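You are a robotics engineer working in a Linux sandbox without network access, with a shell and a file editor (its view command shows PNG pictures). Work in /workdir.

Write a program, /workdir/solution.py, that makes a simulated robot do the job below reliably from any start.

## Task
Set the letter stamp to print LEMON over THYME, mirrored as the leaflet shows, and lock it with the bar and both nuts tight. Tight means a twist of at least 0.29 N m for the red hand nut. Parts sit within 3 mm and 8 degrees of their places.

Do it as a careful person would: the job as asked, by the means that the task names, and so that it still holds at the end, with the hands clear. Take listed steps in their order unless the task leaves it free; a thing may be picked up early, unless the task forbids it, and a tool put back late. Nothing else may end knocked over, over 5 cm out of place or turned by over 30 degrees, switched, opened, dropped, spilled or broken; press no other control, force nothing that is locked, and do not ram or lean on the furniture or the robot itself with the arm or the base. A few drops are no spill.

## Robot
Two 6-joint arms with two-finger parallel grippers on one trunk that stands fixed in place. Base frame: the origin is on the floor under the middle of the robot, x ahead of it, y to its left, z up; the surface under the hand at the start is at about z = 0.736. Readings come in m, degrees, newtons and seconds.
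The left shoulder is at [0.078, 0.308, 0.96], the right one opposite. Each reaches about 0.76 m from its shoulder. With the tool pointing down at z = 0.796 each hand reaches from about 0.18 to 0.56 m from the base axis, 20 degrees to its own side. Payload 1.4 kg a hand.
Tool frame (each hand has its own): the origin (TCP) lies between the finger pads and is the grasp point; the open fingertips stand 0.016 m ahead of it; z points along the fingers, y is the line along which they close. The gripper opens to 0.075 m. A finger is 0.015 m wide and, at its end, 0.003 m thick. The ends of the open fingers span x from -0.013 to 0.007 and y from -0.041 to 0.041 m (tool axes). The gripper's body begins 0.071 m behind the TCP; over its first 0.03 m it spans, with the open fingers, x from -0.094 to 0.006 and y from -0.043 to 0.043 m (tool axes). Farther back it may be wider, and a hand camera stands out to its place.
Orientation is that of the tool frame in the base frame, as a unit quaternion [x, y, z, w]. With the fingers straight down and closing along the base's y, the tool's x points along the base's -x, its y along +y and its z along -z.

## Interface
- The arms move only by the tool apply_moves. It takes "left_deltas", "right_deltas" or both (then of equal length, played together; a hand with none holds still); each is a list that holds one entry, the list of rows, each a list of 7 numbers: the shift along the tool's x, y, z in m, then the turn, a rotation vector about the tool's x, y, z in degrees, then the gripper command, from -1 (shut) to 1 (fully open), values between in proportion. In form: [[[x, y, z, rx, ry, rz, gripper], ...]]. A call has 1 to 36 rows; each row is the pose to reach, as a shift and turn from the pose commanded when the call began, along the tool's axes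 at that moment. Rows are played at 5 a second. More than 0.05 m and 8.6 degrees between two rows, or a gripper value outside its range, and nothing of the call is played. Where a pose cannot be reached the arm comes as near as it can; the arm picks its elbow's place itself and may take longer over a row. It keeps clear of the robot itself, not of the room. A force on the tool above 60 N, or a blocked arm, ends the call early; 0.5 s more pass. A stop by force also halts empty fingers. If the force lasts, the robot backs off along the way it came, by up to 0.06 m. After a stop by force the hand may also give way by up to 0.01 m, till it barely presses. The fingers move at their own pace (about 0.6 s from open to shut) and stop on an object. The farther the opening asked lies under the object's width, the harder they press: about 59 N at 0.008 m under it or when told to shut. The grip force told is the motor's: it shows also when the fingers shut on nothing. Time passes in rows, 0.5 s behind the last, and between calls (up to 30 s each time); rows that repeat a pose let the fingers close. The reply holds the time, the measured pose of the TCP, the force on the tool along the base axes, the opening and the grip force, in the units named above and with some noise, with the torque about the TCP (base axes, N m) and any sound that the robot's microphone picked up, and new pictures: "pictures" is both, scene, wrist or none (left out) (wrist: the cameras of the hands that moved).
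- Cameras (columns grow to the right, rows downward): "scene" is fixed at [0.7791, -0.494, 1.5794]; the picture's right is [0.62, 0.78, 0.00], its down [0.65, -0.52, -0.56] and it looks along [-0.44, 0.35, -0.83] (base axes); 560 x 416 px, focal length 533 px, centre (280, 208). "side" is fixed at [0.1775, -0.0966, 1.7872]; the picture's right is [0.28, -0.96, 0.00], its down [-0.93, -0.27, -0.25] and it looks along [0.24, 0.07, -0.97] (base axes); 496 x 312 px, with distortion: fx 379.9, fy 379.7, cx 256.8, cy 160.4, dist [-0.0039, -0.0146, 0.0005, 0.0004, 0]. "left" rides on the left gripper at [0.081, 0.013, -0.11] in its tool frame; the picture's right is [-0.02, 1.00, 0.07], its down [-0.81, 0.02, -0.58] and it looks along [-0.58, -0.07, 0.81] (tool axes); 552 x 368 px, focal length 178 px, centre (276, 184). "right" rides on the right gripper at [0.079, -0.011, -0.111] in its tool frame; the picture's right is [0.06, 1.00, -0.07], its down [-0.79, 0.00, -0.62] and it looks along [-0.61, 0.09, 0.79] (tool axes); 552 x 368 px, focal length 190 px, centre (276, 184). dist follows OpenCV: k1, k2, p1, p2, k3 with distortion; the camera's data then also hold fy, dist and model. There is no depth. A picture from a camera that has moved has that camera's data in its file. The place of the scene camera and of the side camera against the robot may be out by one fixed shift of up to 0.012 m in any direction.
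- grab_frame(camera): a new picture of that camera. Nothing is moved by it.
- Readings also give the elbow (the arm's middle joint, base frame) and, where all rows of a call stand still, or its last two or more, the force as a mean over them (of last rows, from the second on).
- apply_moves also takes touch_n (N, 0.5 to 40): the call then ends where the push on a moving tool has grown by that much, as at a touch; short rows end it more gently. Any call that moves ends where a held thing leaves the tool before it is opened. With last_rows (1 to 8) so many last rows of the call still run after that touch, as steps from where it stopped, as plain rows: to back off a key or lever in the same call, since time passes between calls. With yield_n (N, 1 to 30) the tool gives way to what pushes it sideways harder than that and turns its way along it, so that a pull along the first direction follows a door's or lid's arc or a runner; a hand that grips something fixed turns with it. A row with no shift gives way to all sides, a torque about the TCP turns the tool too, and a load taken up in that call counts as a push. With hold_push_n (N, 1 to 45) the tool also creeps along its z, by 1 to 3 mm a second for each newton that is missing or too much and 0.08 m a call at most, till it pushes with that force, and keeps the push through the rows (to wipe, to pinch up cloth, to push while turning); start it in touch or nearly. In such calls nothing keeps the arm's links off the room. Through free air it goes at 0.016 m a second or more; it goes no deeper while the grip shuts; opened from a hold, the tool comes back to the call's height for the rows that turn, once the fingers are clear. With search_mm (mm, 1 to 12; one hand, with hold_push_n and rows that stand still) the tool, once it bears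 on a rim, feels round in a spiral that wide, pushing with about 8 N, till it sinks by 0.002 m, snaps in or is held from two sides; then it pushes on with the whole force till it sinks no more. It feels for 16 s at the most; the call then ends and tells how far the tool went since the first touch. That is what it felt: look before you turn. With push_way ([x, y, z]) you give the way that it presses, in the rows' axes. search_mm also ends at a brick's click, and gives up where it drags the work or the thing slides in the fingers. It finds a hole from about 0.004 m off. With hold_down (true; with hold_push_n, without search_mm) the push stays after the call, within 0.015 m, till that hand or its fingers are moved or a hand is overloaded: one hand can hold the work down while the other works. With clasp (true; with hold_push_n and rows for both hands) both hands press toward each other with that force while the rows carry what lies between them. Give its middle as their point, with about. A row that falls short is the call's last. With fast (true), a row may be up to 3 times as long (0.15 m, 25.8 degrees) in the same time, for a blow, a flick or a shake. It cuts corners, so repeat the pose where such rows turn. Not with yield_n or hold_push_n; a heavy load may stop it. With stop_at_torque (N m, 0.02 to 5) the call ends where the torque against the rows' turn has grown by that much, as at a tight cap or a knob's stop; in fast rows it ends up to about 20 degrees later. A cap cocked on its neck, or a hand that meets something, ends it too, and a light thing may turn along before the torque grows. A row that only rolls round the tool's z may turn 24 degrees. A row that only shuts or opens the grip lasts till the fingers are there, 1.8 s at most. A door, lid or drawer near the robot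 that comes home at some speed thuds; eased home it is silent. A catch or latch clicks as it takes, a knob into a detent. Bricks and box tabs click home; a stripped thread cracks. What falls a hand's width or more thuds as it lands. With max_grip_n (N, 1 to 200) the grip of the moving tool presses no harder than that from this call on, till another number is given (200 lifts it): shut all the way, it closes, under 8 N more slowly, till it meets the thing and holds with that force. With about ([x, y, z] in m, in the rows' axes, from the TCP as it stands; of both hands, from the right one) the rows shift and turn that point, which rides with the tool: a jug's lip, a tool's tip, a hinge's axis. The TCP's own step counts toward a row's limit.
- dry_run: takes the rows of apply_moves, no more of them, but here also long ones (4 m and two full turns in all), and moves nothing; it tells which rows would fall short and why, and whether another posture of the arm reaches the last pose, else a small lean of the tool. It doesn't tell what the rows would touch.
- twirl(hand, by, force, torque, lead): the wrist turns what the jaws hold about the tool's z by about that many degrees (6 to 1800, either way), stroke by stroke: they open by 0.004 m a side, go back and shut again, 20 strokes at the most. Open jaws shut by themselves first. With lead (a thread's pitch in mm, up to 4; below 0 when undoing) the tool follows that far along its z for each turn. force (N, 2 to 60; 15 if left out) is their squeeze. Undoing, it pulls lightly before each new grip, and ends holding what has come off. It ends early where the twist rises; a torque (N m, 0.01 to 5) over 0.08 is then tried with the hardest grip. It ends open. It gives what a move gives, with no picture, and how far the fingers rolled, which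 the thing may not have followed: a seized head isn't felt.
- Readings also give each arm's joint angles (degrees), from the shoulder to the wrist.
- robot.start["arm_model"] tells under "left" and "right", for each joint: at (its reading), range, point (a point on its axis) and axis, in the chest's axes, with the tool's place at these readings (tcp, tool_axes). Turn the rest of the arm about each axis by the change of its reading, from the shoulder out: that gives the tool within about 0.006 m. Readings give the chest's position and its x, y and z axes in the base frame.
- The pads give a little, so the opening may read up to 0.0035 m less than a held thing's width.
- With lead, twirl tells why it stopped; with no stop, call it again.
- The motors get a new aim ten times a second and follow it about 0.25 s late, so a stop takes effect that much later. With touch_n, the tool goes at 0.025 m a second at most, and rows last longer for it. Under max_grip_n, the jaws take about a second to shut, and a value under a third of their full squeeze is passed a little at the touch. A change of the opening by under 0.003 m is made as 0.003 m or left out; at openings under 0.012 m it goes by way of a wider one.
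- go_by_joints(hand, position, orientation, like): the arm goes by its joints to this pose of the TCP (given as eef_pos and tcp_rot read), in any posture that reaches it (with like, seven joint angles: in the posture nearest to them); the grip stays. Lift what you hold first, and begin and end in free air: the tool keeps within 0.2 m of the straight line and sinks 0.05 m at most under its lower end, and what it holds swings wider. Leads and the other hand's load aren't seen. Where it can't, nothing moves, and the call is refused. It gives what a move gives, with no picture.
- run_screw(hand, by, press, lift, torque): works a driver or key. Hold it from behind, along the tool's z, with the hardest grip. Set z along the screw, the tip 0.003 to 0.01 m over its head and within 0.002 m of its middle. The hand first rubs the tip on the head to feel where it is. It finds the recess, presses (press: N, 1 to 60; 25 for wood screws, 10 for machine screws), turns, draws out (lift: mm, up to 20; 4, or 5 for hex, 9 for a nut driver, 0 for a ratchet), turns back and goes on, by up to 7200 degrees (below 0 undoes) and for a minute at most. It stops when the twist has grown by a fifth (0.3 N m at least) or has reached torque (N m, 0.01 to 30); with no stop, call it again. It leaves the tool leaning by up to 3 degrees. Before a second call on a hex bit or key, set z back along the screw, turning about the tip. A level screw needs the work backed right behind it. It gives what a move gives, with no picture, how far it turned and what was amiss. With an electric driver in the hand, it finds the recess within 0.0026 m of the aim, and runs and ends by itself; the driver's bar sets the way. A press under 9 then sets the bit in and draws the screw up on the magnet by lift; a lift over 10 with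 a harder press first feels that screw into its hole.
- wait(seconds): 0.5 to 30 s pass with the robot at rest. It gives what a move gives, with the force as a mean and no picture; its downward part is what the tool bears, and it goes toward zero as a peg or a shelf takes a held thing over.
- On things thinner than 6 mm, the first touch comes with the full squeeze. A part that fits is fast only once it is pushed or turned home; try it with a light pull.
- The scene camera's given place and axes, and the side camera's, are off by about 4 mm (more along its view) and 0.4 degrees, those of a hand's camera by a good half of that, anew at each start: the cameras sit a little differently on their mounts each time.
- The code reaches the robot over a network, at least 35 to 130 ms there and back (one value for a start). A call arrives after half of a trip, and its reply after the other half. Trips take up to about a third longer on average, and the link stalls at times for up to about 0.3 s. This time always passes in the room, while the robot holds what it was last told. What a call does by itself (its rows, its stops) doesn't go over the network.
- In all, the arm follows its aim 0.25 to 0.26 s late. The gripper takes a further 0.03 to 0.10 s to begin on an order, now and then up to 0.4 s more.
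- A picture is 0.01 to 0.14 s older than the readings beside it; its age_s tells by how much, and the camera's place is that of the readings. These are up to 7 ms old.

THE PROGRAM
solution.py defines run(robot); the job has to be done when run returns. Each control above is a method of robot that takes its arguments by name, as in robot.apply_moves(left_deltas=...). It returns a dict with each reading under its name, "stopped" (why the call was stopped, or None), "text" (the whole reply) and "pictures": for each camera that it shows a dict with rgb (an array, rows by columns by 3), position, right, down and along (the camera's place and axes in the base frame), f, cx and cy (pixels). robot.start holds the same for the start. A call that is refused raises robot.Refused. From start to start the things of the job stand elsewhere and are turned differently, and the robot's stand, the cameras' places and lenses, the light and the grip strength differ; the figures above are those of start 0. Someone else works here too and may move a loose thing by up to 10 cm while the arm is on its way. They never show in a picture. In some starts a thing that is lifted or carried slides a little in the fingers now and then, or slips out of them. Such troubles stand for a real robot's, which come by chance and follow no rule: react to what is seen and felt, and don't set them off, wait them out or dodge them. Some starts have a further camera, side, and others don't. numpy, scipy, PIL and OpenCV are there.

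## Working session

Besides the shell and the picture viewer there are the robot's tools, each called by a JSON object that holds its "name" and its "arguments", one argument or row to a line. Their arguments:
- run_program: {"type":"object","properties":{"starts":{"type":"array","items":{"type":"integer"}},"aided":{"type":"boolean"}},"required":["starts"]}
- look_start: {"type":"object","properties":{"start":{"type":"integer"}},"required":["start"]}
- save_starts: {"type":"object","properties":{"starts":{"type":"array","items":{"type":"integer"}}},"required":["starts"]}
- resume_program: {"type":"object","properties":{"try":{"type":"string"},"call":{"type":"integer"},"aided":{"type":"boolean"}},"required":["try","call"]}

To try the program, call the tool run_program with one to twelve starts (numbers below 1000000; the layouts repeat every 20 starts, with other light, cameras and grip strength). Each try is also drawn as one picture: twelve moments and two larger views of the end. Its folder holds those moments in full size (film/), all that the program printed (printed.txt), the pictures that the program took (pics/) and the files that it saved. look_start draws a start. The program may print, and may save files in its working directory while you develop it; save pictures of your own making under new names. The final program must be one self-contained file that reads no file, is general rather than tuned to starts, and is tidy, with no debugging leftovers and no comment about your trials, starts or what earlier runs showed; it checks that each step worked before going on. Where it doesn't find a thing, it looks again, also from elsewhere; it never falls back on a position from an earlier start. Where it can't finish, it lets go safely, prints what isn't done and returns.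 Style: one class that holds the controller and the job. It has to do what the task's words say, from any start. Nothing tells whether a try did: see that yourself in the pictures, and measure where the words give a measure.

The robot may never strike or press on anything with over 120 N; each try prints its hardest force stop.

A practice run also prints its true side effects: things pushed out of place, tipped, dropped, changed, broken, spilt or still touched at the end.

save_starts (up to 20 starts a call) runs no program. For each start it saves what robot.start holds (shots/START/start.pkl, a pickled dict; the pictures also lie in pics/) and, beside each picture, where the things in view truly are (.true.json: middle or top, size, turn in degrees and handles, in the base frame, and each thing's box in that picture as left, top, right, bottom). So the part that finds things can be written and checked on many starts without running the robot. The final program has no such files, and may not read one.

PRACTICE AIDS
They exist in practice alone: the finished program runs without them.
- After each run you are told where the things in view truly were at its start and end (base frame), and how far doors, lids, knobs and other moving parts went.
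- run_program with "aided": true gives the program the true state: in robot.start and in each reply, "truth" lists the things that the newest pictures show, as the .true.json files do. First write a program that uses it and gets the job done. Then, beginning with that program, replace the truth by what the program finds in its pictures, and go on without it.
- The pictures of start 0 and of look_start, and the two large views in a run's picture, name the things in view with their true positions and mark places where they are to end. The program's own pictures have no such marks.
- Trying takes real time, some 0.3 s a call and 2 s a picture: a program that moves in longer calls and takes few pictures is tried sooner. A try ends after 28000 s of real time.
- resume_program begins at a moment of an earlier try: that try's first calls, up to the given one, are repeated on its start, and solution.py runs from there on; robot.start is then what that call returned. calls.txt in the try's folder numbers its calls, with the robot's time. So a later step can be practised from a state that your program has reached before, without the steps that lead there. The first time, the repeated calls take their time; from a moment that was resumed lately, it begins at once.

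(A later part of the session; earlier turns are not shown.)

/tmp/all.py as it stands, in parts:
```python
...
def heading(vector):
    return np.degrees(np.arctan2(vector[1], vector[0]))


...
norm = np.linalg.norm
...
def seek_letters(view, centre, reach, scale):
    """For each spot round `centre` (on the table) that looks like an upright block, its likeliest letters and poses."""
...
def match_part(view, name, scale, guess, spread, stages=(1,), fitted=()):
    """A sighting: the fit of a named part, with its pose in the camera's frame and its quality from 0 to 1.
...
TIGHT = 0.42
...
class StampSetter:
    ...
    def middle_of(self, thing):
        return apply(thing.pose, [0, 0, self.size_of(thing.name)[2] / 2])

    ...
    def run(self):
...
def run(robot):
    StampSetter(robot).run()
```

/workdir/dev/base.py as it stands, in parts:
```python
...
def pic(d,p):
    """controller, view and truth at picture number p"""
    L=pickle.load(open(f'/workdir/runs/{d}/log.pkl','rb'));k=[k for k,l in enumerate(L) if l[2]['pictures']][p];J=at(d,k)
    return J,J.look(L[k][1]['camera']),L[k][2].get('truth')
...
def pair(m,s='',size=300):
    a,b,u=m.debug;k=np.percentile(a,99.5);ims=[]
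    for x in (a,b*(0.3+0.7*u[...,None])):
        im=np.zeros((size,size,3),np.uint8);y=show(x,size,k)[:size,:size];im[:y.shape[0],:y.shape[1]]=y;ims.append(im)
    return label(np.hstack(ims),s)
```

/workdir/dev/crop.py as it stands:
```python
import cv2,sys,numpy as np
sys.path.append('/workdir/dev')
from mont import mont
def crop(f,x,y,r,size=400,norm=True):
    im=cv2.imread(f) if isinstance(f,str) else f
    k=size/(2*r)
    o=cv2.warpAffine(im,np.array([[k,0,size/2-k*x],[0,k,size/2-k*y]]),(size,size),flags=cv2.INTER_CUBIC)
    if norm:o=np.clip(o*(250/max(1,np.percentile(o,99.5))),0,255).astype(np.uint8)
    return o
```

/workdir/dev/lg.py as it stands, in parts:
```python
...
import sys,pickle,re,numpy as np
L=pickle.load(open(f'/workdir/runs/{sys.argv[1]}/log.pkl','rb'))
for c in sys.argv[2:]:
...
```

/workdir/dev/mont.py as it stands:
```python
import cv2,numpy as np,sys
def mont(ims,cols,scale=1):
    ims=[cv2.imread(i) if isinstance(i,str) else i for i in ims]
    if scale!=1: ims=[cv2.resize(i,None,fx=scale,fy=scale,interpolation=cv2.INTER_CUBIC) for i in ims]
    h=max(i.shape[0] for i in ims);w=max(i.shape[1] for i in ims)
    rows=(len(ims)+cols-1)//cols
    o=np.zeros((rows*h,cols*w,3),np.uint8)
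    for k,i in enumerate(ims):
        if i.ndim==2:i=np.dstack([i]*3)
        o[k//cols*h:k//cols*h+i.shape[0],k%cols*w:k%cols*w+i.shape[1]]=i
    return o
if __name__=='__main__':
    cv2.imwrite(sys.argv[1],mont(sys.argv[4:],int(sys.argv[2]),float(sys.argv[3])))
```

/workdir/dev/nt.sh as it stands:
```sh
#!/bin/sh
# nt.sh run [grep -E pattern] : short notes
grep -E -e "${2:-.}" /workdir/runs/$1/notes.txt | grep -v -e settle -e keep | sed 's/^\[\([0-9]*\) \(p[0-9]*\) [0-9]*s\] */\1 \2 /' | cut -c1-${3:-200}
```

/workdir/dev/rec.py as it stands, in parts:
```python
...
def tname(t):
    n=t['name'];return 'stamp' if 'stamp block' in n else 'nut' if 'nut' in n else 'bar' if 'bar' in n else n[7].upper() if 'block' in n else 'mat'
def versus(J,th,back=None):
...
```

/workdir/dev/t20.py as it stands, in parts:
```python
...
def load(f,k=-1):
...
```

```bash
cd /workdir && cat > dev/nr.sh <<'EOF'
#!/bin/sh
# nr.sh run from to [exclude regex] [width]: notes between two calls
sh /workdir/dev/nt.sh $1 . ${5:-170} | awk -v a=$2 -v b=$3 '$1>=a && $1<=b' | grep -v -E "${4:-zzzz}"
EOF
sh dev/nr.sh 032_start2 138 175; echo; sh dev/nr.sh 032_start3 911 1018 "touch|stamp \["
```

```text
138 p52 near E 0.02 [[E 0.66]]
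138 p52 at (-8,-2,12;1)
138 p52 plan E left cost 1.98 take 1.36 grip 11 slack 0 tilt 20 direct
140 p53 confirm E [0.39 0.43] 0.52 0.82 1 [2.9 -0.5 -0.01 -0 0 0.34]
142 p54 confirm E [0.31 0] 0.48 0.65 1 [-1.6 0.14 -0.02 -0 -0 0.4]
144 p54 grip 14.8 15.77 52 [0.6 0 0.09]
146 p55 load 0.6 [2.8 -0.14 0.11 -0 -0.01 -0]
148 p56 load 0.23 [-0.63 0.39 0.04 0 -0.01 0.01]
148 p56 stamp [0.82 0.82] 0.94 [-3.4 -3.1 0.29 -0.43 -0.35 -0.28]
150 p56 touch -4.53 pressed 0.47 [0 0.2 2.7]
151 p56 touch -7.93 pressed 1.07 [-0.6 0.9 3.3]
154 p57 load 0.29 [-1.2 0.21 0.01 0 -0.01 0]
154 p57 stamp [0.7 0.81] 0.93 [10.2 -1.9 0.39 -0.46 -0.32 -0.67]
156 p57 touch -4.4 pressed 0.6 [-0.3 1.9 2.4]
157 p57 touch -6.8 pressed 2.2 [-5.4 5.5 5.4]
160 p58 load 0.15 [-0.96 -0.45 -0 -0 -0 -0]
160 p58 stamp [0.7 0.8] 0.93 [9.9 0.74 0.69 -0.35 -0.37 -0.8]
162 p58 touch 1.38 pressed 6.38 [-3.8 5.4 9.9]
164 p59 stamp [0.4 0.78] 0.94 [8.9 2.8 -0.38 -0.49 -0.99 0.11]
167 p59 insert 1 0.68 [2.6 4.6 -0.35 0.97 -0.77 -0.03] [6.1 0 10]
173 p60 stamp [0.4 0.77] 0.99 [13.3 -2.4 0.39 -0.42 -0.57 -1.5]
173 p60 FITTED [E 16.5 17 24] true [-3.4, 5.9, 6.5] yaw 173 tilt 142
175 p61 near M 0.02 [[M 0.65]]
175 p61 at (-4,0,12;1)
175 p61 plan M left cost 0.18 take 0.01 grip 47 slack 0 tilt 0.01 direct

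911 p257 plan bar right cost 1.36 take 1.3 grip 59 slack 0 tilt 13.66 direct
913 p258 confirm bar [0.87 0.87] 0.97 0 1 [1.2 -0.3 -0.02 -0.01 0.02 -0.35]
915 p259 confirm bar [0.88 0.88] 0.98 0 1 [-2.8 -0.27 -0.01 0 0 -0.25]
922 p259 grip 15.4 15.75 53.9 [-0.82 0 0.48]
924 p260 load 0.98 [-5.9 1.1 1.5 0.03 0.12 0.04]
926 p261 load 0.91 [0.15 0.1 0.05 0.02 0.1 -0.06]
935 p263 tap [-1.4 0] -9.37 [4.4 -0.82 24.5] true [2.0, 0.1, 24.5] yaw -180 tilt 13[(-92.0, 0)][]
937 p264 lower -2.34 [5.2 -0.06 13 0.25 8.3 0.1] [6 3.9 -4.6] true [1.0, 0.0, 12.5] yaw -180 tilt 9[(-92.0, 0)][]
940 p265 lower 2.91 [0.49 0.03 -2.4 0.03 -0.27 -0.15] [-4 -5.6 10.1] true [0.0, -1.0, 1.5] yaw -180 tilt 2[(-92.0, 0)][]
957 p267 SETBACK the bar did not go down
960 p268 load 0.95 [1.4 -0.66 -0.19 0 0.19 -0.21]
970 p269 confirm bar [0.89 0.89] 0.99 0 1 [0.49 1.5 -0 -0.01 0 -0.11]
970 p269 plan bar right cost 1.37 take 1.3 grip 59 slack 0 tilt 13.92 direct
972 p270 confirm bar [0.88 0.88] 0.98 0 1 [-3.2 -1.1 -0.03 -0 0.01 -0]
974 p271 confirm bar [0.88 0.88] 0.98 0 1 [-5.5 0.86 0 -0.01 0.01 0.17]
982 p271 grip 15.4 15.75 54.1 [-1.3 0 0.68]
984 p272 load 0.97 [-9.4 1.3 2.6 0.04 0.22 0.25]
986 p273 load 0.93 [0.1 0.2 0.07 0.02 0.14 -0.06]
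996 p275 tap [-1.4 0] -8.77 [4.4 -1.4 24.9] true [2.1, -1.9, 23.5] yaw 0 tilt 12[(-92.0, 0)][]
998 p276 lower -2.8 [4.6 -0.28 12.8 0.02 8.5 0.12] [6.7 5.6 -4.1] true [1.0, 0.0, 11.5] yaw 1 tilt 8[(-92.0, 0)][]
1001 p277 lower 3.31 [-0.63 -0.54 -1.8 0.16 0.04 -0.19] [-4.5 -5.5 10.3] true [0.0, -0.0, 0.5] yaw 0 tilt 0[(-92.0, 0)][]
1018 p279 SETBACK the bar did not go down
```

```bash
cd /workdir && sh dev/nr.sh 032_start3 1002 1018; sh dev/nr.sh 032_start3 1028 1440 "stamp \[|touch|confirm|load|grip |plan" 150 | grep -E "lower|SETB" | awk '{print $1,$3,$4,$(NF-7),$(NF-6),$(NF-5),$(NF-1)}' | grep -v "^[0-9]* lower -" | tr '\n' ';'; sh dev/nr.sh 032_start3 1075 1092 | cut -c1-70;  python dev/pv.py 032_start3 c 277 278 279; cat dev/pv.py
```

```text
1007 p278 stamp [0.57 0.58] 1 [-4.9 -0.09 -1.5 1 -0.26 0.46]
1010 p278 touch -5.76 pressed -0.76 [-4.1 -2.4 2.1]
1011 p278 touch -10.85 pressed 0.15 [-0.1 -1.6 1.6]
1012 p278 touch -18.21 pressed -1.21 [-0.9 -0.7 1.4]
1013 p278 touch -22.89 pressed 0.11 [-0.5 0 5.9]
1015 p279 stamp [0.64 0.64] 0.65 [-0.53 -0.84 -2 0.99 -0.89 -0.31]
1018 p279 SETBACK the bar did not go down
1074 lower 2.68 [0.0, -1.0, 0.5] 0[(-92.0,;1092 SETBACK the p295 SETBACK the go;1136 lower 2.58 [0.0, -1.0, 1.5] 1[(-92.0,;1153 SETBACK the p307 SETBACK the go;1209 lower 2.72 [0.0, 0.0, -0.5] 0[(-91.0,;1227 SETBACK the p322 SETBACK the go;1271 lower 2.51 [1.0, -1.0, 0.5] 1[(-92.0,;1291 SETBACK the p334 SETBACK the go;1339 lower 3.4 [0.0, -0.0, 1.5] 1[(-93.0,;1356 SETBACK the p347 SETBACK the go;1415 lower 1.02 [0.1, -2.0, 17.5] 9[(-92.0,;1418 lower 2.15 [0.0, -1.0, 1.5] 1[(-91.0,;1438 SETBACK the p362 SETBACK the go;1080 p294 stamp [0.17 0.58] 1 [-6.6 -0.44 -2.1 1.2 0.03 -0.24]
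1084 p294 touch -5.8 pressed -0.8 [-0.5 1.8 2.6]
1085 p294 touch -12.12 pressed -1.12 [-0.4 -1 3.4]
1086 p294 touch -18.18 pressed -1.18 [-0.8 1.3 1.9]
1087 p294 touch -22.92 pressed 0.08 [2.6 1 4.1]
1089 p295 stamp [0.68 0.69] 0.65 [-0.76 -0.43 -2.3 0.67 -0.62 -0.24]
1092 p295 SETBACK the bar did not go down
# pv.py run mode n...   pictures by their number p..; mode f=full, c=crop round the fingers
import sys,glob,os;sys.path.append('/workdir/dev')
from crop import *
d='/workdir/runs/'+sys.argv[1];F=sorted(glob.glob(d+'/pics/*.png'),key=lambda f:int(os.path.basename(f).split('_')[0]));N=sorted({int(os.path.basename(f).split('_')[0]) for f in F});ims=[]
for n in sys.argv[3:]:
    f=[f for f in F if int(os.path.basename(f).split('_')[0])==N[int(n)]][0]
    im=cv2.imread(f) if sys.argv[2]=='f' else crop(f,276,165,{'c':55,'m':100}[sys.argv[2]],330)
    cv2.putText(im,n,(2,14),0,.5,(255,0,0),1);ims.append(im)
cv2.imwrite('/workdir/dev/a.png',mont(ims,min(len(ims),2 if sys.argv[2]=='f' else 4)))
```

View /workdir/dev/a.png

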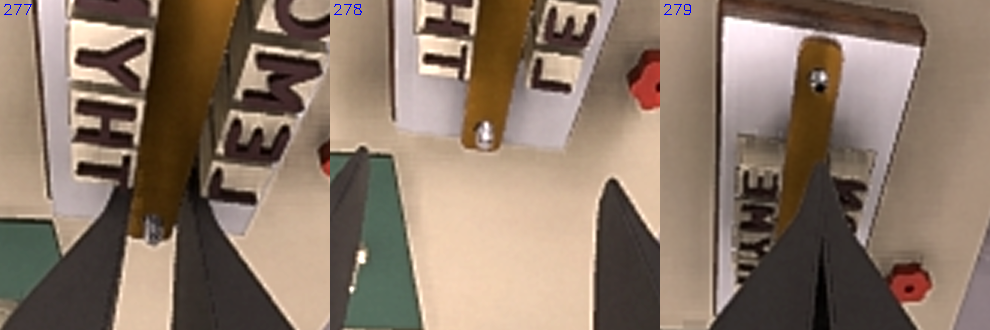

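```bash
cd /workdir && python dev/pv.py 032_start2 c 53 54 55 56 57 58 59 60; cat > dev/tr.py <<'EOF'
# tr.py RUN name p0 p1 : true poses of the things of that name over pictures p0..p1
import sys,pickle
L=[l for l in pickle.load(open(f'/workdir/runs/{sys.argv[1]}/log.pkl','rb')) if l[2]['pictures']]
def tname(t):
    n=t['name'];return 'stamp' if 'stamp block' in n else 'nut' if 'nut' in n else 'bar' if 'bar' in n else n[7].upper() if 'block' in n else 'mat'
last=None
for p in range(int(sys.argv[3]),min(len(L),int(sys.argv[4])+1)):
    s=' '.join(f"{tname(t)}{[round(x*1000) for x in t['centre']]} {t['yaw']:.0f}/{t['tilt']}".replace(', ',',') for t in L[p][2].get('truth',[]) if tname(t) in sys.argv[2].split(','))
    if s and s!=last: print(p,s)
    last=s or last
EOF
python dev/tr.py 032_start2 E,stamp 52 62
```

```text
52 stamp[432,33,764] 70/0 E[356,27,756] -157/0 E[391,123,756] 8/0
55 stamp[432,33,764] 70/0 E[356,27,756] -157/0 E[392,122,824] 8/1
56 stamp[432,33,764] 70/0 E[356,27,756] -157/0 E[443,3,825] -110/2
57 stamp[426,24,764] 69/0 E[356,27,756] -157/0 E[437,2,832] -111/47
58 stamp[424,14,764] 68/0 E[356,27,756] -157/0 E[431,-8,831] -111/48
59 stamp[422,4,764] 68/0 E[356,27,756] -157/0 E[431,-12,812] 24/101
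60 stamp[415,-6,764] 67/0 E[356,27,756] -157/0 E[431,-27,787] 60/142
```

View /workdir/dev/a.png

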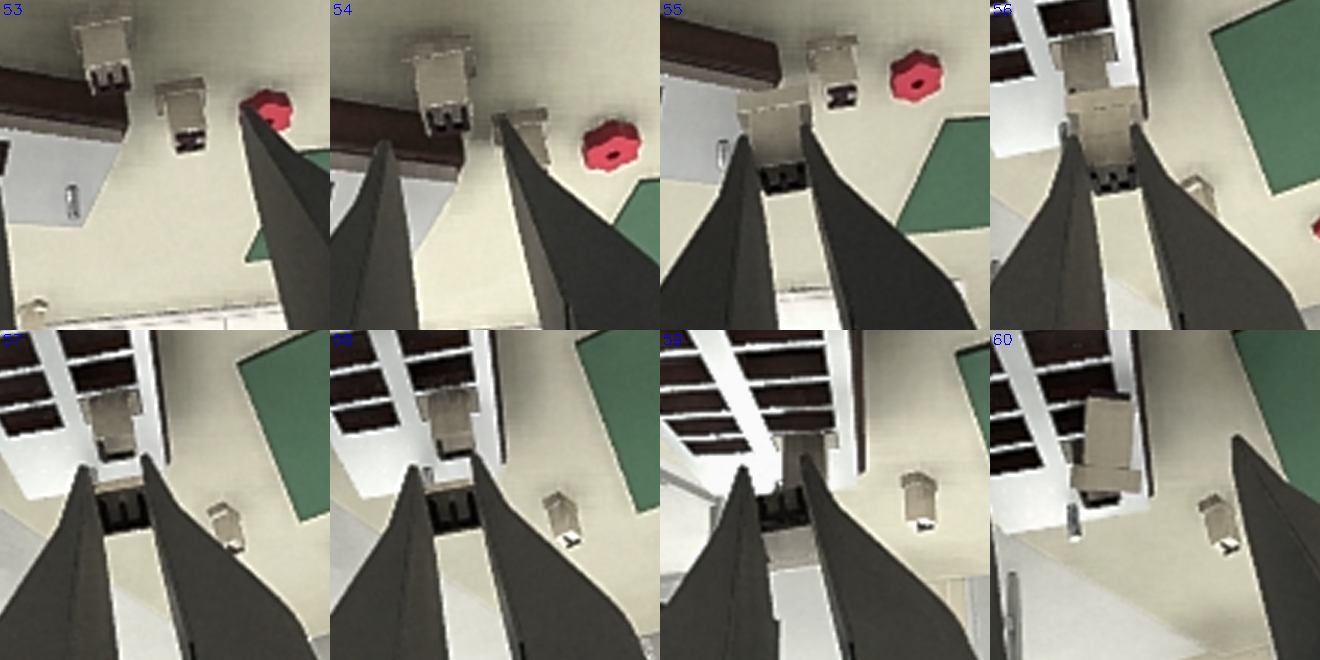

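```bash
cd /workdir && cat > dev/su.sh <<'EOF'
#!/bin/sh
# su.sh run... : compact summary
for r in "$@"; do echo "== $r"; sh /workdir/dev/nt.sh $r "SETB|FITTED|TIGHT|berth|plan|DROP|GAVE|Error" 150 | grep -v -E "FITTED.*[ -]0\.[0-9]\] yaw -?([0-3]|17[789]|180) tilt [01]$" | grep -v -E "plan .* cost [0-2](\.[0-9]*)? .*direct" | sed 's/ slack 0//; s/ cost / /; s/ tilt \([0-9]*\)\.[0-9]*/ t\1/' | cut -c1-125; done
EOF
sh dev/su.sh 032_start4 032_start6 032_start7; for s in 5 6 7; do sh dev/nt.sh 032_start$s "things" 900; done
```

```text
== 032_start4
65 p34 berth 16.95 work [21] [0.5 -0.19] 126.83 from [0.5 -0.19] 126.83 None 0 []
68 p35 plan L left 4.45 take 0.12 grip 49 tilt 20 [0.45 -0.05]
87 p40 berth 14.95 work [19] [0.5 -0.19] 126.83 from [0.5 -0.19] 126.83 None 0 []
114 p47 plan E left 13.79 take 8.88 grip 33 slack 20 t50 [0.45 -0.05]
171 p61 plan M right 6.19 take 1.82 grip 50 t30 [0.47 -0.33]
218 p73 plan O right 5.84 take 1.48 grip 31 t30 [0.47 -0.33]
356 p106 plan Y right 4.36 take 0.15 grip 11 t20 [0.47 -0.05]
495 p138 berth 6.32 work [2.3] [0.39 -0.1] 100 from [0.49 -0.22] 121.63 right 317 [bar]
497 p139 berth 6.32 work [2.3] [0.39 -0.1] 100 from [0.49 -0.22] 121.63 right 317 [bar]
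497 p139 plan bar right 5.47 take 0 grip 31 t0 [0.55 -0.13]
522 p144 berth 3.52 work [2.3] [0.39 -0.1] 100 from [0.49 -0.22] 121.63 right 317 []
548 p149 SETBACK the grip missed
580 p159 SETBACK the bar did not go down
637 p171 SETBACK the bar did not go down
694 p183 SETBACK the bar did not go down
740 p192 SETBACK a part did not go in
798 p204 SETBACK the bar did not go down
822 p208 SETBACK the load slipped out
822 p208 DROPPED bar
873 p219 SETBACK the bar did not go down
930 p231 SETBACK the bar did not go down
984 p243 berth 4.78 work [2.2] [0.39 -0.1] 100 from [0.4 -0.12] 101.19 right 5 []
1064 p263 FITTED [nut 72 0 40] true [11.6, 31.8, -9.0] yaw -9 tilt 0
1065 p263 berth 5.02 work [2.2] [0.38 -0.1] 90 from [0.43 -0.12] 83.6 right 5 []
1073 p265 SETBACK the load slipped out
1073 p265 DROPPED stamp
1090 p275 SETBACK the stamp was not in its place
1090 p275 berth 4.89 work [2.2] [0.38 -0.1] 90 from [0.41 -0.12] 90.66 right 5 []
1098 p277 SETBACK the grip missed
1099 p277 berth 5.44 work [2.2] [0.39 -0.1] 100 from [0.41 -0.11] 90.96 right 17 []
1121 p292 GAVE UP the stamp is not in view
== 032_start6
65 p34 berth 19.91 work [12.4] [0.41 -0.08] -70 from [0.54 -0.03] 7.78 right 45 [bar M]
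67 p35 berth 19.91 work [12.4] [0.41 -0.08] -70 from [0.54 -0.03] 7.78 right 45 [bar M]
69 p36 berth 19.91 work [12.4] [0.41 -0.08] -70 from [0.54 -0.03] 7.78 right 45 [bar M]
69 p36 plan bar right 6.79 take 0.01 grip 32 t6 [0.42 -0.34]
93 p41 berth 17.11 work [12.4] [0.41 -0.08] -70 from [0.54 -0.03] 7.78 right 45 [M]
93 p41 plan M right 4.09 take 0 grip 47 t0 [0.52 -0.28]
112 p46 berth 14.31 work [12.4] [0.41 -0.08] -70 from [0.54 -0.03] 7.78 right 45 []
126 p49 berth 8.29 work [12.3] [0.41 -0.08] -69.99 from [0.41 -0.08] -69.99 None 0 []
128 p50 plan L right 5.03 take 0.47 grip 70 t40 [0.56 -0.34]
148 p55 berth 6.29 work [10.3] [0.41 -0.08] -69.99 from [0.41 -0.08] -69.99 None 0 []
184 p63 plan E left 5.54 take 0.94 grip 13 tilt 40 [0.4 0.08]
207 p69 SETBACK a part was not in its place
328 p95 plan N right 5.61 take 0.8 grip 33 tilt 50 [0.52 -0.32]
330 p96 SETBACK a part was not in its place
332 p97 plan N right 7.57 take 2.76 grip 33 tilt 50 [0.52 -0.32]
391 p112 plan T left 5.26 take 0.57 grip 13 tilt 40 [0.52 -0.08]
439 p124 plan H right 4.09 take 0 grip 28 tilt 0 [0.52 -0.3]
489 p136 plan Y right 4.09 take 0 grip 9 t0 [0.52 -0.18]
914 p305 GAVE UP no E was found
== 032_start7
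65 p34 berth 15.54 work [19.5] [0.52 -0.11] 82.98 from [0.52 -0.11] 82.98 None 0 []
67 p35 plan L left 5.02 take 0.27 grip 69 t29 [0.37 -0.17]
88 p40 berth 13.54 work [17.5] [0.52 -0.11] 82.98 from [0.52 -0.11] 82.98 None 0 []
118 p47 plan E right 3.22 take 2.86 grip 10 slack 10 t10 direct
149 p54 plan M left 4.55 take 0 grip 28 tilt 0 [0.45 0.01]
261 p80 plan T left 14.9 take 9.41 grip 71 slack 20 t49 [0.45 0.03]
339 p96 SETBACK a part did not go in
538 p182 plan ? left 6.58 take 1.09 grip 4 t40 [0.35 0.13]
540 p183 SETBACK a part was not in its place
542 p184 plan ? left 8.75 take 3.26 grip 42 t40 [0.35 0.13]
544 p185 SETBACK a part was not in its place
546 p186 plan ? left 9.96 take 0 grip 18 t0 [0.4 0.12]
571 p192 plan ? right 5.96 take 0.47 grip 42 tilt 40 [0.31 -0.37]
574 p193 SETBACK a part was not in its place
577 p194 plan ? right 7.94 take 2.45 grip 42 t40 [0.39 -0.33]
580 p195 SETBACK a part was not in its place
583 p196 plan ? left 7.06 take 1.56 grip 4 t40 [0.35 0.13]
585 p197 SETBACK a part was not in its place
587 p198 plan ? right 9.92 take 4.43 grip 4 t40 [0.31 -0.37]
590 p199 SETBACK a part was not in its place
593 p200 plan ? left 9.96 take 0 grip 18 tilt 0 [0.38 0.12]
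836 p308 GAVE UP no T was found
65 p34 things stamp:4.10(-14,-5,-0;-1) nut:2.08(-15,-1,8;0) A:2.01(-11,-3,5;-1) bar:1.83(-15,-3,17;-1) T:1.51(-17,-7,8;-1) M:1.41(-16,-4,12;-1) M:1.06(-12,-5,10;0) nut:0.89(-9,-6,5;-1) Y:0.81(-13,-4,5;-0) L:0.81(-15,-4,6;-2) N:0.54(-18,1,4;-3) R:0.45(-10,-5,4;-0) H:0.44(-19,-3,5;-1) E:0.38(-11,-6,5;-2) E:0.37(-17,-1,4;-0) O:0.36(-9,-1,8;10) bar:0.26(FALSE) T:0.13(FALSE) L:0.05(FALSE) nut:0.05(FALSE) L:0.01(FALSE) R:0.00(FALSE) 37
65 p34 things stamp:4.13(-10,-1,-2;-0) bar:2.07(-11,0,10;-1) Y:1.91(-12,-3,10;-0) T:1.30(-9,-3,3;-1) A:1.25(-9,0,6;-0) M:1.22(-12,-2,9;-0) nut:0.92(-15,-2,7;-0) L:0.91(-14,-3,5;0) H:0.76(-12,-2,1;-0) M:0.67(-10,2,9;-0) nut:0.63(-13,-2,7;-0) E:0.46(-7,-1,-4;-0) O:0.35(-9,-0,9;-1) N:0.30(-15,-3,4;-1) E:0.26(-7,2,5;1) R:0.23(-6,1,3;-0) 44
65 p34 things stamp:3.49(-1,-12,-2;-2) nut:2.01(-4,-13,6;-2) bar:1.71(1,-13,5;-0) H:1.03(1,-9,1;-1) A:0.99(7,-9,4;-1) M:0.81(3,-5,7;-2) Y:0.74(-2,-9,8;-2) N:0.73(3,-9,-2;-1) L:0.70(3,-13,-0;-1) E:0.64(-8,-13,3;-1) T:0.59(1,-16,8;-2) M:0.51(-2,-9,10;-0) O:0.46(5,-6,3;-1) E:0.32(-3,-9,2;-1) nut:0.31(9,-6,3;-0) bar:0.08(FALSE) R:0.08(8,-13,0;-2) nut:0.05(FALSE) E:0.01(FALSE) ?:0.00(!E 13,15,1;45) 38
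```

```bash
cd /workdir && sh dev/nr.sh 032_start5 162 242 | grep -v "near . 0.02 \[\]" | head -30; echo; sh dev/nr.sh 032_start6 540 914 | grep -E -v "near [^E] 0.02 \[\]" | tail -n +8 | head -24; echo; sh dev/nr.sh 032_start7 259 300 "touch"; python dev/tr.py 032_start7 T,stamp 79 99
```

```text
162 p60 stamp [0.76 0.76] 0.99 [-3.7 2.4 0.97 -0.45 0.02 -0.25]
162 p60 FITTED [M 0 17 24] true [-0.3, -0.1, -0.5] yaw 0 tilt 0
165 p61 near O 0.14 [[? 0.75] [? 0.63]]
165 p61 at (FALSE)
168 p62 near ? 0.02 [[? 0.74]]
168 p62 at (FALSE)
171 p63 near ? 0.02 [[? 0.85] [? 0.81] [? 0.8]]
171 p63 at (FALSE)
173 p64 near ? 0.02 [[? 0.87]]
173 p64 at (FALSE)
176 p65 near N 0.02 [[N 0.71]]
176 p65 at (-20,-1,7;-1)
178 p66 near H 0.02 [[H 0.79]]
178 p66 at (-21,-5,7;-1)
180 p67 near E 0.02 [[E 0.6]]
180 p67 at (-17,2,7;2)
185 p69 near A 0.02 [[A 0.75]]
185 p69 at (-11,-3,7;-1)
187 p70 near R 0.14 [[T 0.62]]
187 p70 at (FALSE)
189 p71 near T 0.14 []
192 p72 near T 0.14 []
194 p73 near T 0.14 []
202 p77 near ? 0.02 [[L 0.5]]
202 p77 at (FALSE)
242 p94 GAVE UP the ? is out of reach

554 p153 stamp [0.65 0.64] 0.79 [-1.9 -1.7 0.39 -0.61 0.56 0.3]
559 p153 insert -1 1.3 [-0.21 -2.2 0.09 -0.72 -0.05 -0.38] [0.7 1.4 7.1]
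565 p154 stamp [0.6 0.6] 0.97 [0.22 -2.8 0.09 -0.61 0.45 0.12]
565 p154 FITTED [M -16.5 -17 24] true [0.3, -0.2, -0.3] yaw -1 tilt 0
568 p155 near E 0.02 []
570 p156 near A 0.02 [[A 0.68]]
570 p156 at (-9,-0,6;-1)
582 p161 near ? 0.02 [[? 0.58]]
582 p161 at (FALSE)
584 p162 near ? 0.02 [[? 0.73]]
584 p162 at (FALSE)
705 p217 near E 0.02 []
707 p218 near R 0.14 []
709 p219 near R 0.14 []
718 p223 near ? 0.02 [[? 0.61] [? 0.62]]
718 p223 at (FALSE)
723 p225 near ? 0.02 [[? 0.63] [? 0.54]]
723 p225 at (FALSE)
847 p277 near E 0.02 []
847 p277 near E 0.14 []
849 p278 near E 0.02 []
849 p278 near E 0.14 []
851 p279 near R 0.02 [[R 0.56]]
851 p279 at (-8,1,6;-0)

259 p79 stamp [0.72 0.73] 0.96 [0.32 1.7 -0.1 0.4 -0.39 0.37]
259 p79 FITTED [N -33 17 24] true [-0.1, -0.3, 0.8] yaw 0 tilt 0
261 p80 near T 0.02 [[T 0.8]]
261 p80 at (0,-14,5;-2)
261 p80 plan T left cost 14.9 take 9.41 grip 71 slack 20 tilt 49.94 [0.45 0.03]
264 p81 confirm T [0.48 0.51] 0.6 0.85 1 [-0.79 2 -0.45 -0 0.02 0.1]
266 p82 confirm T [0.49 0.62] 0.73 0.85 1 [0.17 2.5 -0.88 -0.02 0.06 0.16]
268 p82 grip 12.8 13.47 57.3 [0.52 0 -0.95]
270 p83 load 0.77 [0.47 0.26 0.25 0.01 0.01 0]
272 p84 load 0.59 [0.36 -0.25 0.23 -0 -0 0.01]
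281 p85 confirm T [0.31 0.44] 0.58 0.77 1 [1.4 2.7 -0.59 -0 0.02 0.08]
281 p85 plan T right cost 0.77 take 0.12 grip 11 slack 0 tilt 19.92 direct
284 p86 confirm T [0.72 0.74] 0.79 0.94 1 [-1.5 -2.8 -0.03 -0 -0.01 0.09]
286 p87 confirm T [0.66 0.67] 0.74 0.92 1 [-1.3 0.06 -0.01 -0 0 -0.28]
292 p87 grip 14.9 15.65 57 [-1.5 0 0.39]
294 p88 load 0.92 [-2.6 0.25 0 0.01 -0.01 -0.01]
296 p89 load 0.82 [-0.3 -0.08 -0.16 0.01 0.02 -0.01]
296 p89 stamp [0.76 0.76] 0.96 [-0.2 0.8 -0.29 0.81 -0.49 0.3]
79 stamp[521,-101,755] -96/0 T[593,4,747] -5/0
83 stamp[521,-101,755] -96/0 T[592,5,815] 15/1
84 stamp[521,-101,755] -96/0 T[450,39,816] 3/1
85 stamp[521,-101,755] -96/0 T[452,35,747] 2/0
88 stamp[521,-101,755] -96/0 T[452,36,819] 1/1
89 stamp[521,-101,755] -96/0 T[544,-75,825] 84/0
90 stamp[521,-101,755] -96/0 T[540,-73,786] 85/17
91 stamp[521,-101,755] -95/0 T[542,-72,821] 84/1
92 stamp[521,-101,755] -95/0 T[539,-75,787] 85/17
93 stamp[521,-101,755] -95/0 T[541,-73,822] 84/1
94 stamp[521,-101,755] -95/0 T[540,-73,785] 85/17
95 stamp[521,-101,755] -95/0 T[544,-70,821] 84/1
96 stamp[521,-101,755] -95/0 T[539,-74,787] 85/17
97 stamp[521,-101,755] -95/0 T[344,134,813] 62/1
98 stamp[521,-101,755] -95/0 T[365,172,737] -100/90
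```

```bash
cd /workdir && sh dev/nr.sh 032_start7 297 360 "stamp \[" 120;  python dev/pv.py 032_start7 c 89 90 92 97 ; cp dev/a.png /tmp/a1.png; python dev/pv.py 032_start5 f 61 62;  cp dev/a.png /tmp/a2.png;  python dev/pv.py 032_start6 f 155 277; python -c "
import cv2,numpy as np
I=[cv2.imread(f) for f in ('/tmp/a1.png','/tmp/a2.png','dev/a.png')]
I[0]=cv2.resize(I[0],(1104,276),interpolation=cv2.INTER_AREA)
cv2.imwrite('dev/a.png',np.vstack(I))"
```

```text
298 p89 touch -2.81 pressed 2.19 [-10.5 -4.4 3]
299 p89 touch -3.27 pressed 5.73 [6 1.2 11.1]
306 p90 insert 1 9.23 [-0.78 3.4 6.3 0.61 0.05 -0.4] [4.3 0.8 14.2]
309 p91 load 0.78 [0.58 -0.12 0.15 0.01 -0.03 -0.01]
311 p91 touch 0.05 pressed 5.05 [-2.6 0.4 7.2]
317 p92 insert 1 8.69 [-1.5 4.3 5.9 0.94 0.06 -0.59] [4.2 0.6 12.8]
320 p93 load 0.76 [-0.08 0.04 0.11 0.01 -0.02 -0.01]
322 p93 touch -0.49 pressed 4.51 [-10.5 -4.1 4.9]
328 p94 insert 1 8.8 [-0.65 3.3 6 0.47 0.04 -0.69] [2.6 -0.3 12.2]
331 p95 load 0.72 [0.04 0.07 0.08 0 -0.02 -0.01]
333 p95 touch 0.16 pressed 5.16 [2.2 1.1 8.9]
339 p96 insert 1 9.2 [-0.79 3.7 6.3 0.74 0.12 -0.7] [4.8 0.3 13]
339 p96 SETBACK a part did not go in
342 p97 load 0.83 [0.18 -0.08 0.07 -0 -0.01 0]
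344 p97 touch 7.74 pressed 12.74 [-4.4 -7 19.4]
351 p98 confirm T [0.3] 0.39 0.76 1 [0.73 0.94 -0 -0 0 1.3]
354 p99 near T 0.02 []
354 p99 near T 0.14 [[? 0.73] [? 0.68] [? 0.69]]
354 p99 at (FALSE)
356 p100 near ? 0.02 []
356 p100 near ? 0.14 [[Y 0.63]]
356 p100 at (FALSE)
359 p101 near Y 0.02 []
359 p101 near Y 0.14 []
```

View /workdir/dev/a.png

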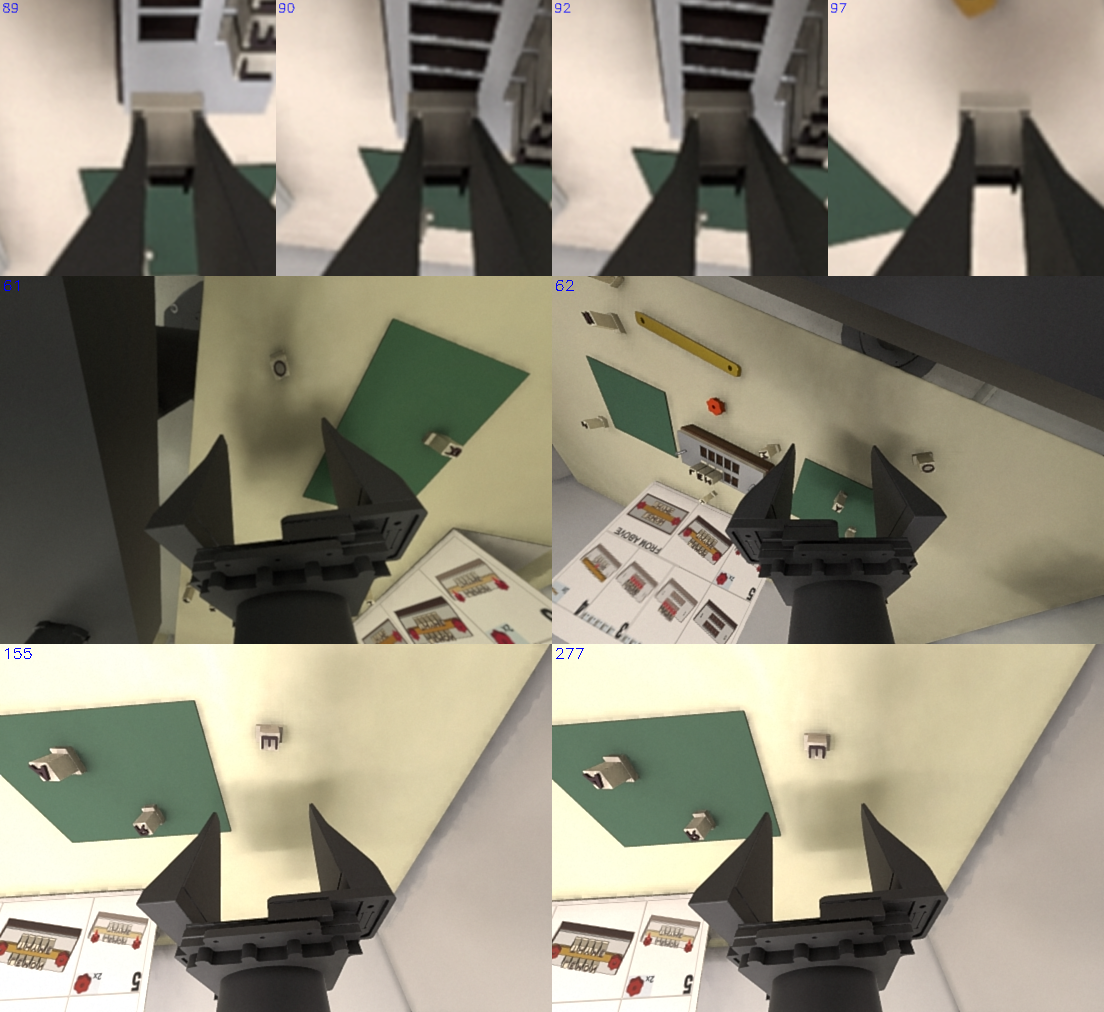

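```bash
cd /workdir && cat > dev/t41.py <<'EOF'
exec(open('/workdir/dev/base.py').read())
ims=[]
for d,p,n in (('032_start5',61,'O'),('032_start6',155,'E'),('032_start6',277,'E')):
    J,v,T=pic(d,p)
    th=min([t for t in J.things if t.name==n],key=lambda t:norm((t.pose-v.pose)[:3,3]))
    c=J.middle_of(th);c[2]=J.table
    for spot in seek_letters(v,c,0.02,J.scale):
        for name,pose in spot:
            m=match_part(v,name,J.scale,pose,(6,6,.2,.1,.1,10));print(d,name,round(heading(pose[:,0])),'%.2f %.2f %.2f'%(m.quality,m.score,m.detail),m.tint)
            if len(ims)<8 and name==n: ims.append(pair(m,name,200))
cv2.imwrite('/workdir/dev/a.png',mont(ims,3))
EOF
python dev/t41.py
```

```text
032_start5 O 36 0.47 0.57 0.82 [ 0.12 -0.57]
032_start5 O -144 0.47 0.57 0.82 [ 0.12 -0.57]
032_start5 R 180 0.14 0.27 0.51 [ 0.13 -0.61]
032_start5 R 0 0.12 0.24 0.50 [ 0.13 -0.59]
032_start5 L -108 0.00 0.00 0.47 [ 0.11 -0.68]
032_start5 L 60 0.03 0.09 0.31 [ 0.12 -0.61]
032_start5 T -132 0.01 0.03 0.42 [ 0.12 -0.62]
032_start5 T 36 0.12 0.15 0.76 [ 0.12 -0.58]
032_start5 Y 36 0.16 0.28 0.57 [ 0.12 -0.57]
032_start5 L -132 0.00 0.00 0.64 [ 0.12 -0.59]
032_start5 A -144 0.13 0.24 0.54 [ 0.12 -0.57]
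032_start6 E 180 0.47 0.56 0.84 [ 0.2  -0.27]
032_start6 L -96 0.02 0.05 0.42 [ 0.17 -0.36]
032_start6 T 108 0.03 0.05 0.53 [ 0.2  -0.32]
032_start6 L 72 0.06 0.10 0.66 [ 0.18 -0.37]
032_start6 T -120 0.02 0.04 0.43 [ 0.17 -0.39]
032_start6 M 156 0.06 0.11 0.54 [ 0.17 -0.39]
032_start6 T -72 0.00 0.00 0.51 [ 0.16 -0.39]
032_start6 T 180 0.11 0.31 0.35 [ 0.15 -0.4 ]
032_start6 L 0 0.04 0.22 0.20 [ 0.15 -0.4 ]
032_start6 L -84 0.00 0.01 0.41 [ 0.14 -0.41]
032_start6 Y -156 0.07 0.17 0.39 [ 0.15 -0.39]
032_start6 L 72 0.00 0.00 0.56 [ 0.13 -0.39]
032_start6 T -72 0.00 0.00 0.45 [ 0.11 -0.38]
032_start6 E 12 0.00 0.00 0.51 [ 0.14 -0.38]
032_start6 E 180 0.47 0.58 0.80 [ 0.21 -0.29]
032_start6 L 180 0.32 0.42 0.77 [ 0.22 -0.28]
032_start6 L -84 0.07 0.13 0.52 [ 0.17 -0.38]
032_start6 T 120 0.03 0.06 0.49 [ 0.2  -0.35]
032_start6 L 72 0.00 0.00 0.64 [ 0.13 -0.39]
032_start6 T -36 0.00 0.00 0.44 [ 0.13 -0.37]
032_start6 E 12 0.00 0.00 0.54 [ 0.14 -0.39]
032_start6 T 180 0.05 0.15 0.32 [ 0.15 -0.41]
032_start6 L -84 0.08 0.16 0.49 [ 0.14 -0.42]
032_start6 L 0 0.00 0.00 0.35 [ 0.14 -0.42]
032_start6 Y -168 0.03 0.11 0.30 [ 0.16 -0.4 ]
032_start6 L 72 0.11 0.16 0.70 [ 0.18 -0.38]
032_start6 T -132 0.07 0.14 0.51 [ 0.18 -0.4 ]
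032_start6 Y -36 0.18 0.32 0.57 [ 0.16 -0.39]
032_start6 T -96 0.10 0.16 0.62 [ 0.16 -0.39]
```

View /workdir/dev/a.png

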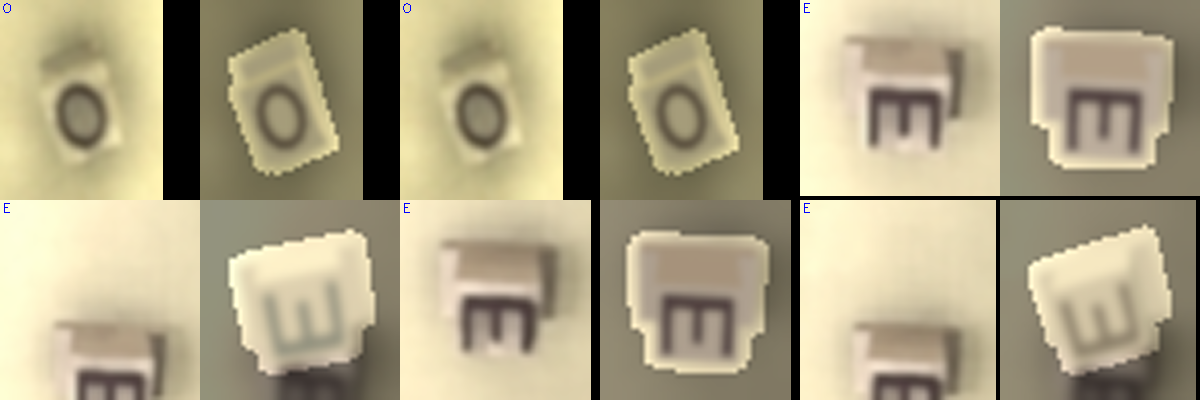

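```bash
cd /workdir && sh dev/nr.sh 032_start1 630 790 "touch|load|confirm" 130 | sed 's/tilt 0//; s/\[\]$//' | awk '{ if ($3=="stamp") print $1,$2,$3,$4,$5,$(NF-5),$(NF-4),$(NF-3),$NF; else print }' | awk 'NR<16 || NR>42'; sh dev/nr.sh 032_start4 536 580 "stamp \[|confirm" 140
```

```text
631 p182 tap [0 0] -3.82 [0.34 0.12 4.5] true [-0.4, -0.7, 5.8] yaw -59 [(-71.0, 0)]
634 p183 started true [0.8, 0.1, 5.8] yaw 128 [(13.0, 0)]
640 p184 stamp [0 0.63] [64.2 -69.2 0.68 84.8]
640 p184 FITTED [nut 72 0 40] true [0.8, 0.1, 5.8] yaw 128 
640 p184 berth 31.72 work [2.8] [0.41 -0.1] 100 from [0.47 0.04] -166.16 left 20 
642 p185 stamp [0.57 0.57] [-1.6 -1.1 -2.1 0.26]
644 p186 stamp [0.45 0.45 [0.77 -0.21 -2.6 0.03]
646 p186 grip 46.2 46.63 54 [0.7 0 -0.44]
653 p187 stamp [0.58 0.58] [-0.05 -1.3 1 0.88]
656 p188 stamp [0.64 0.64] [3 -0.87 1 -0.06]
660 p189 stamp [0.66 0.67] [-2.5 1.1 0.03 -0.01]
662 p190 stamp [0.7 0.7] [-0.56 0.41 0.03 -0.16]
666 p191 stroke False 89.02 -0.03 23.9 [5.4 -5 2.7] true [0.2, -0.4, 4.8] yaw -52 [(-79.0, 0)]
670 p192 stamp [0.63 0.64] [-2.3 -2.2 0.61 -1.3]
674 p193 stroke False 88.2 0.15 23.9 [5.5 -6 2.4] true [0.7, 0.2, 4.8] yaw 132 [(-82.0, 0)]
735 p221 step 50.99 -0.03 [7.6 -7 2.2] [-0.4 -0.4 0.7] true [-0.3, 0.3, 3.8] yaw -8 [(-82.0, 0)]
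737 p222 step 54.99 0 [8.1 -7.7 4.8] [0.1 -0.5 0.7] true [-0.3, 0.3, 3.8] yaw -13 [(-82.0, 0)]
739 p223 step 58.99 0.03 [5.9 -4 2.6] [-0.3 -0.3 0.9] true [-0.3, -0.9, 3.8] yaw -17 [(-81.0, 0)]
741 p224 step 62.99 -0.06 [-1.5 3.6 -0.1] [-1 0.2 1.1] true [-0.3, -0.9, 3.8] yaw -22 [(-81.0, 0)]
743 p225 step 66.99 -0.01 [-1.6 3.5 -0.2] [0.3 -1.3 0.8] true [-0.3, -0.9, 3.8] yaw -26 [(-81.0, 0)]
745 p226 step 70.99 -0.04 [7.9 -6 2.6] [-1 0 1] true [-0.1, 0.1, 3.8] yaw -30 [(-81.0, 0)]
747 p227 step 74.99 -0.06 [7 -5.7 1.9] [-1.9 0.6 0.7] true [-0.1, 0.1, 3.8] yaw -34 [(-81.0, 0)]
749 p228 step 78.99 -0.01 [6.8 -7 2.3] [-0.8 -0.4 1] true [-0.1, 0.1, 3.8] yaw -38 [(-81.0, 0)]
751 p229 step 82.99 -0.04 [2.4 -1.4 0.2] [-0.4 -1.1 0.9] true [-0.1, 0.1, 3.8] yaw -42 [(-81.0, 0)]
753 p230 step 86.99 0 [-0.9 3 0.6] [-0.2 -1.4 -0.3] true [-0.1, 0.1, 3.8] yaw -46 [(-81.0, 0)]
755 p231 step 90.99 -0.01 [0.1 1.3 0.7] [-0.5 -0.2 0.8] true [-0.1, 0.1, 3.8] yaw -50 [(-81.0, 0)]
757 p232 step 94.99 0.03 [5.8 -6.1 2.7] [-0.6 0.8 1.1] true [-0.1, 0.1, 3.8] yaw -54 [(-81.0, 0)]
759 p233 step 98.99 0.01 [7.1 -6.7 2.3] [-0.5 -0.2 0.8] true [-0.1, 0.1, 3.8] yaw -59 [(-81.0, 0)]
761 p234 step 102.99 0.03 [7 -6.9 3] [-1 0.7 0.1] true [-0.1, 0.1, 3.8] yaw -63 [(-81.0, 0)]
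765 p235 stamp [0.68 0.68] [-3.2 0.96 2 0.17]
767 p235 SETBACK the grip missed the nut
773 p236 stamp [0.06 0.6] [18.3 -20.2 0.71 -0.03]
773 p236 SETBACK the stamp was not in its place
775 p237 stamp [0.58 0.58] [1.9 -2.1 2.1 -0.11]
779 p238 stamp [0.75 0.75] [-4 0.93 0.53 -0.22]
781 p239 stamp [0.7 0.7] [1 -0.17 -0.31 0.22]
783 p239 SETBACK the grip missed the nut
538 p147 plan bar right cost 1.42 take 1.35 grip 59 slack 0 tilt 14.06 direct
544 p149 touch -2.45 pressed 2.55 [6.7 3.9 6]
545 p149 touch -2.87 pressed 6.13 [-3.7 -1.8 10.4]
547 p149 grip 0 17 38.3 [0.57 0 -0.71]
548 p149 SETBACK the grip missed
551 p150 near bar 0.02 []
551 p150 near bar 0.14 []
553 p151 near bar 0.02 []
553 p151 near bar 0.14 [[bar 0.88] [bar 0.85]]
553 p151 at (-5,-10,6;-1)
555 p152 near bar 0.02 [[bar 0.83]]
555 p152 at (-7,-6,6;-0)
555 p152 plan bar right cost 1.36 take 1.3 grip 59 slack 0 tilt 13.95 direct
561 p154 touch -3.33 pressed 1.67 [-6.3 -0.9 5.3]
562 p154 touch -3.31 pressed 5.69 [-4.8 -0.6 9.3]
564 p154 grip 16.6 17 49.9 [-1 0 0.72]
566 p155 load 0.91 [-3.1 -0 0.78 0 0 0]
568 p156 load 0.89 [-0.3 0.28 0.28 0.01 0.2 0.24]
570 p156 touch -4.81 pressed 0.19 [1.1 0 2.7]
571 p156 touch -4.86 pressed 4.14 [-3.3 -2.7 8.8]
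577 p157 touch -2.61 pressed 3.39 [-1 -0.3 6.2]
578 p158 tap [-1.4 0] -2.61 [2 1.1 32.9] true [-4.1, -0.1, 18.0] yaw 0 tilt 1[(-77.0, 0)][]
580 p159 lower 10.94 [0.07 0.06 27 -0.37 9.5 -0.44] [1.1 4.1 13.6] true [-4.1, -0.1, 18.0] yaw 0 tilt 0[(-77.0, 0)][]
580 p159 SETBACK the bar did not go down
```

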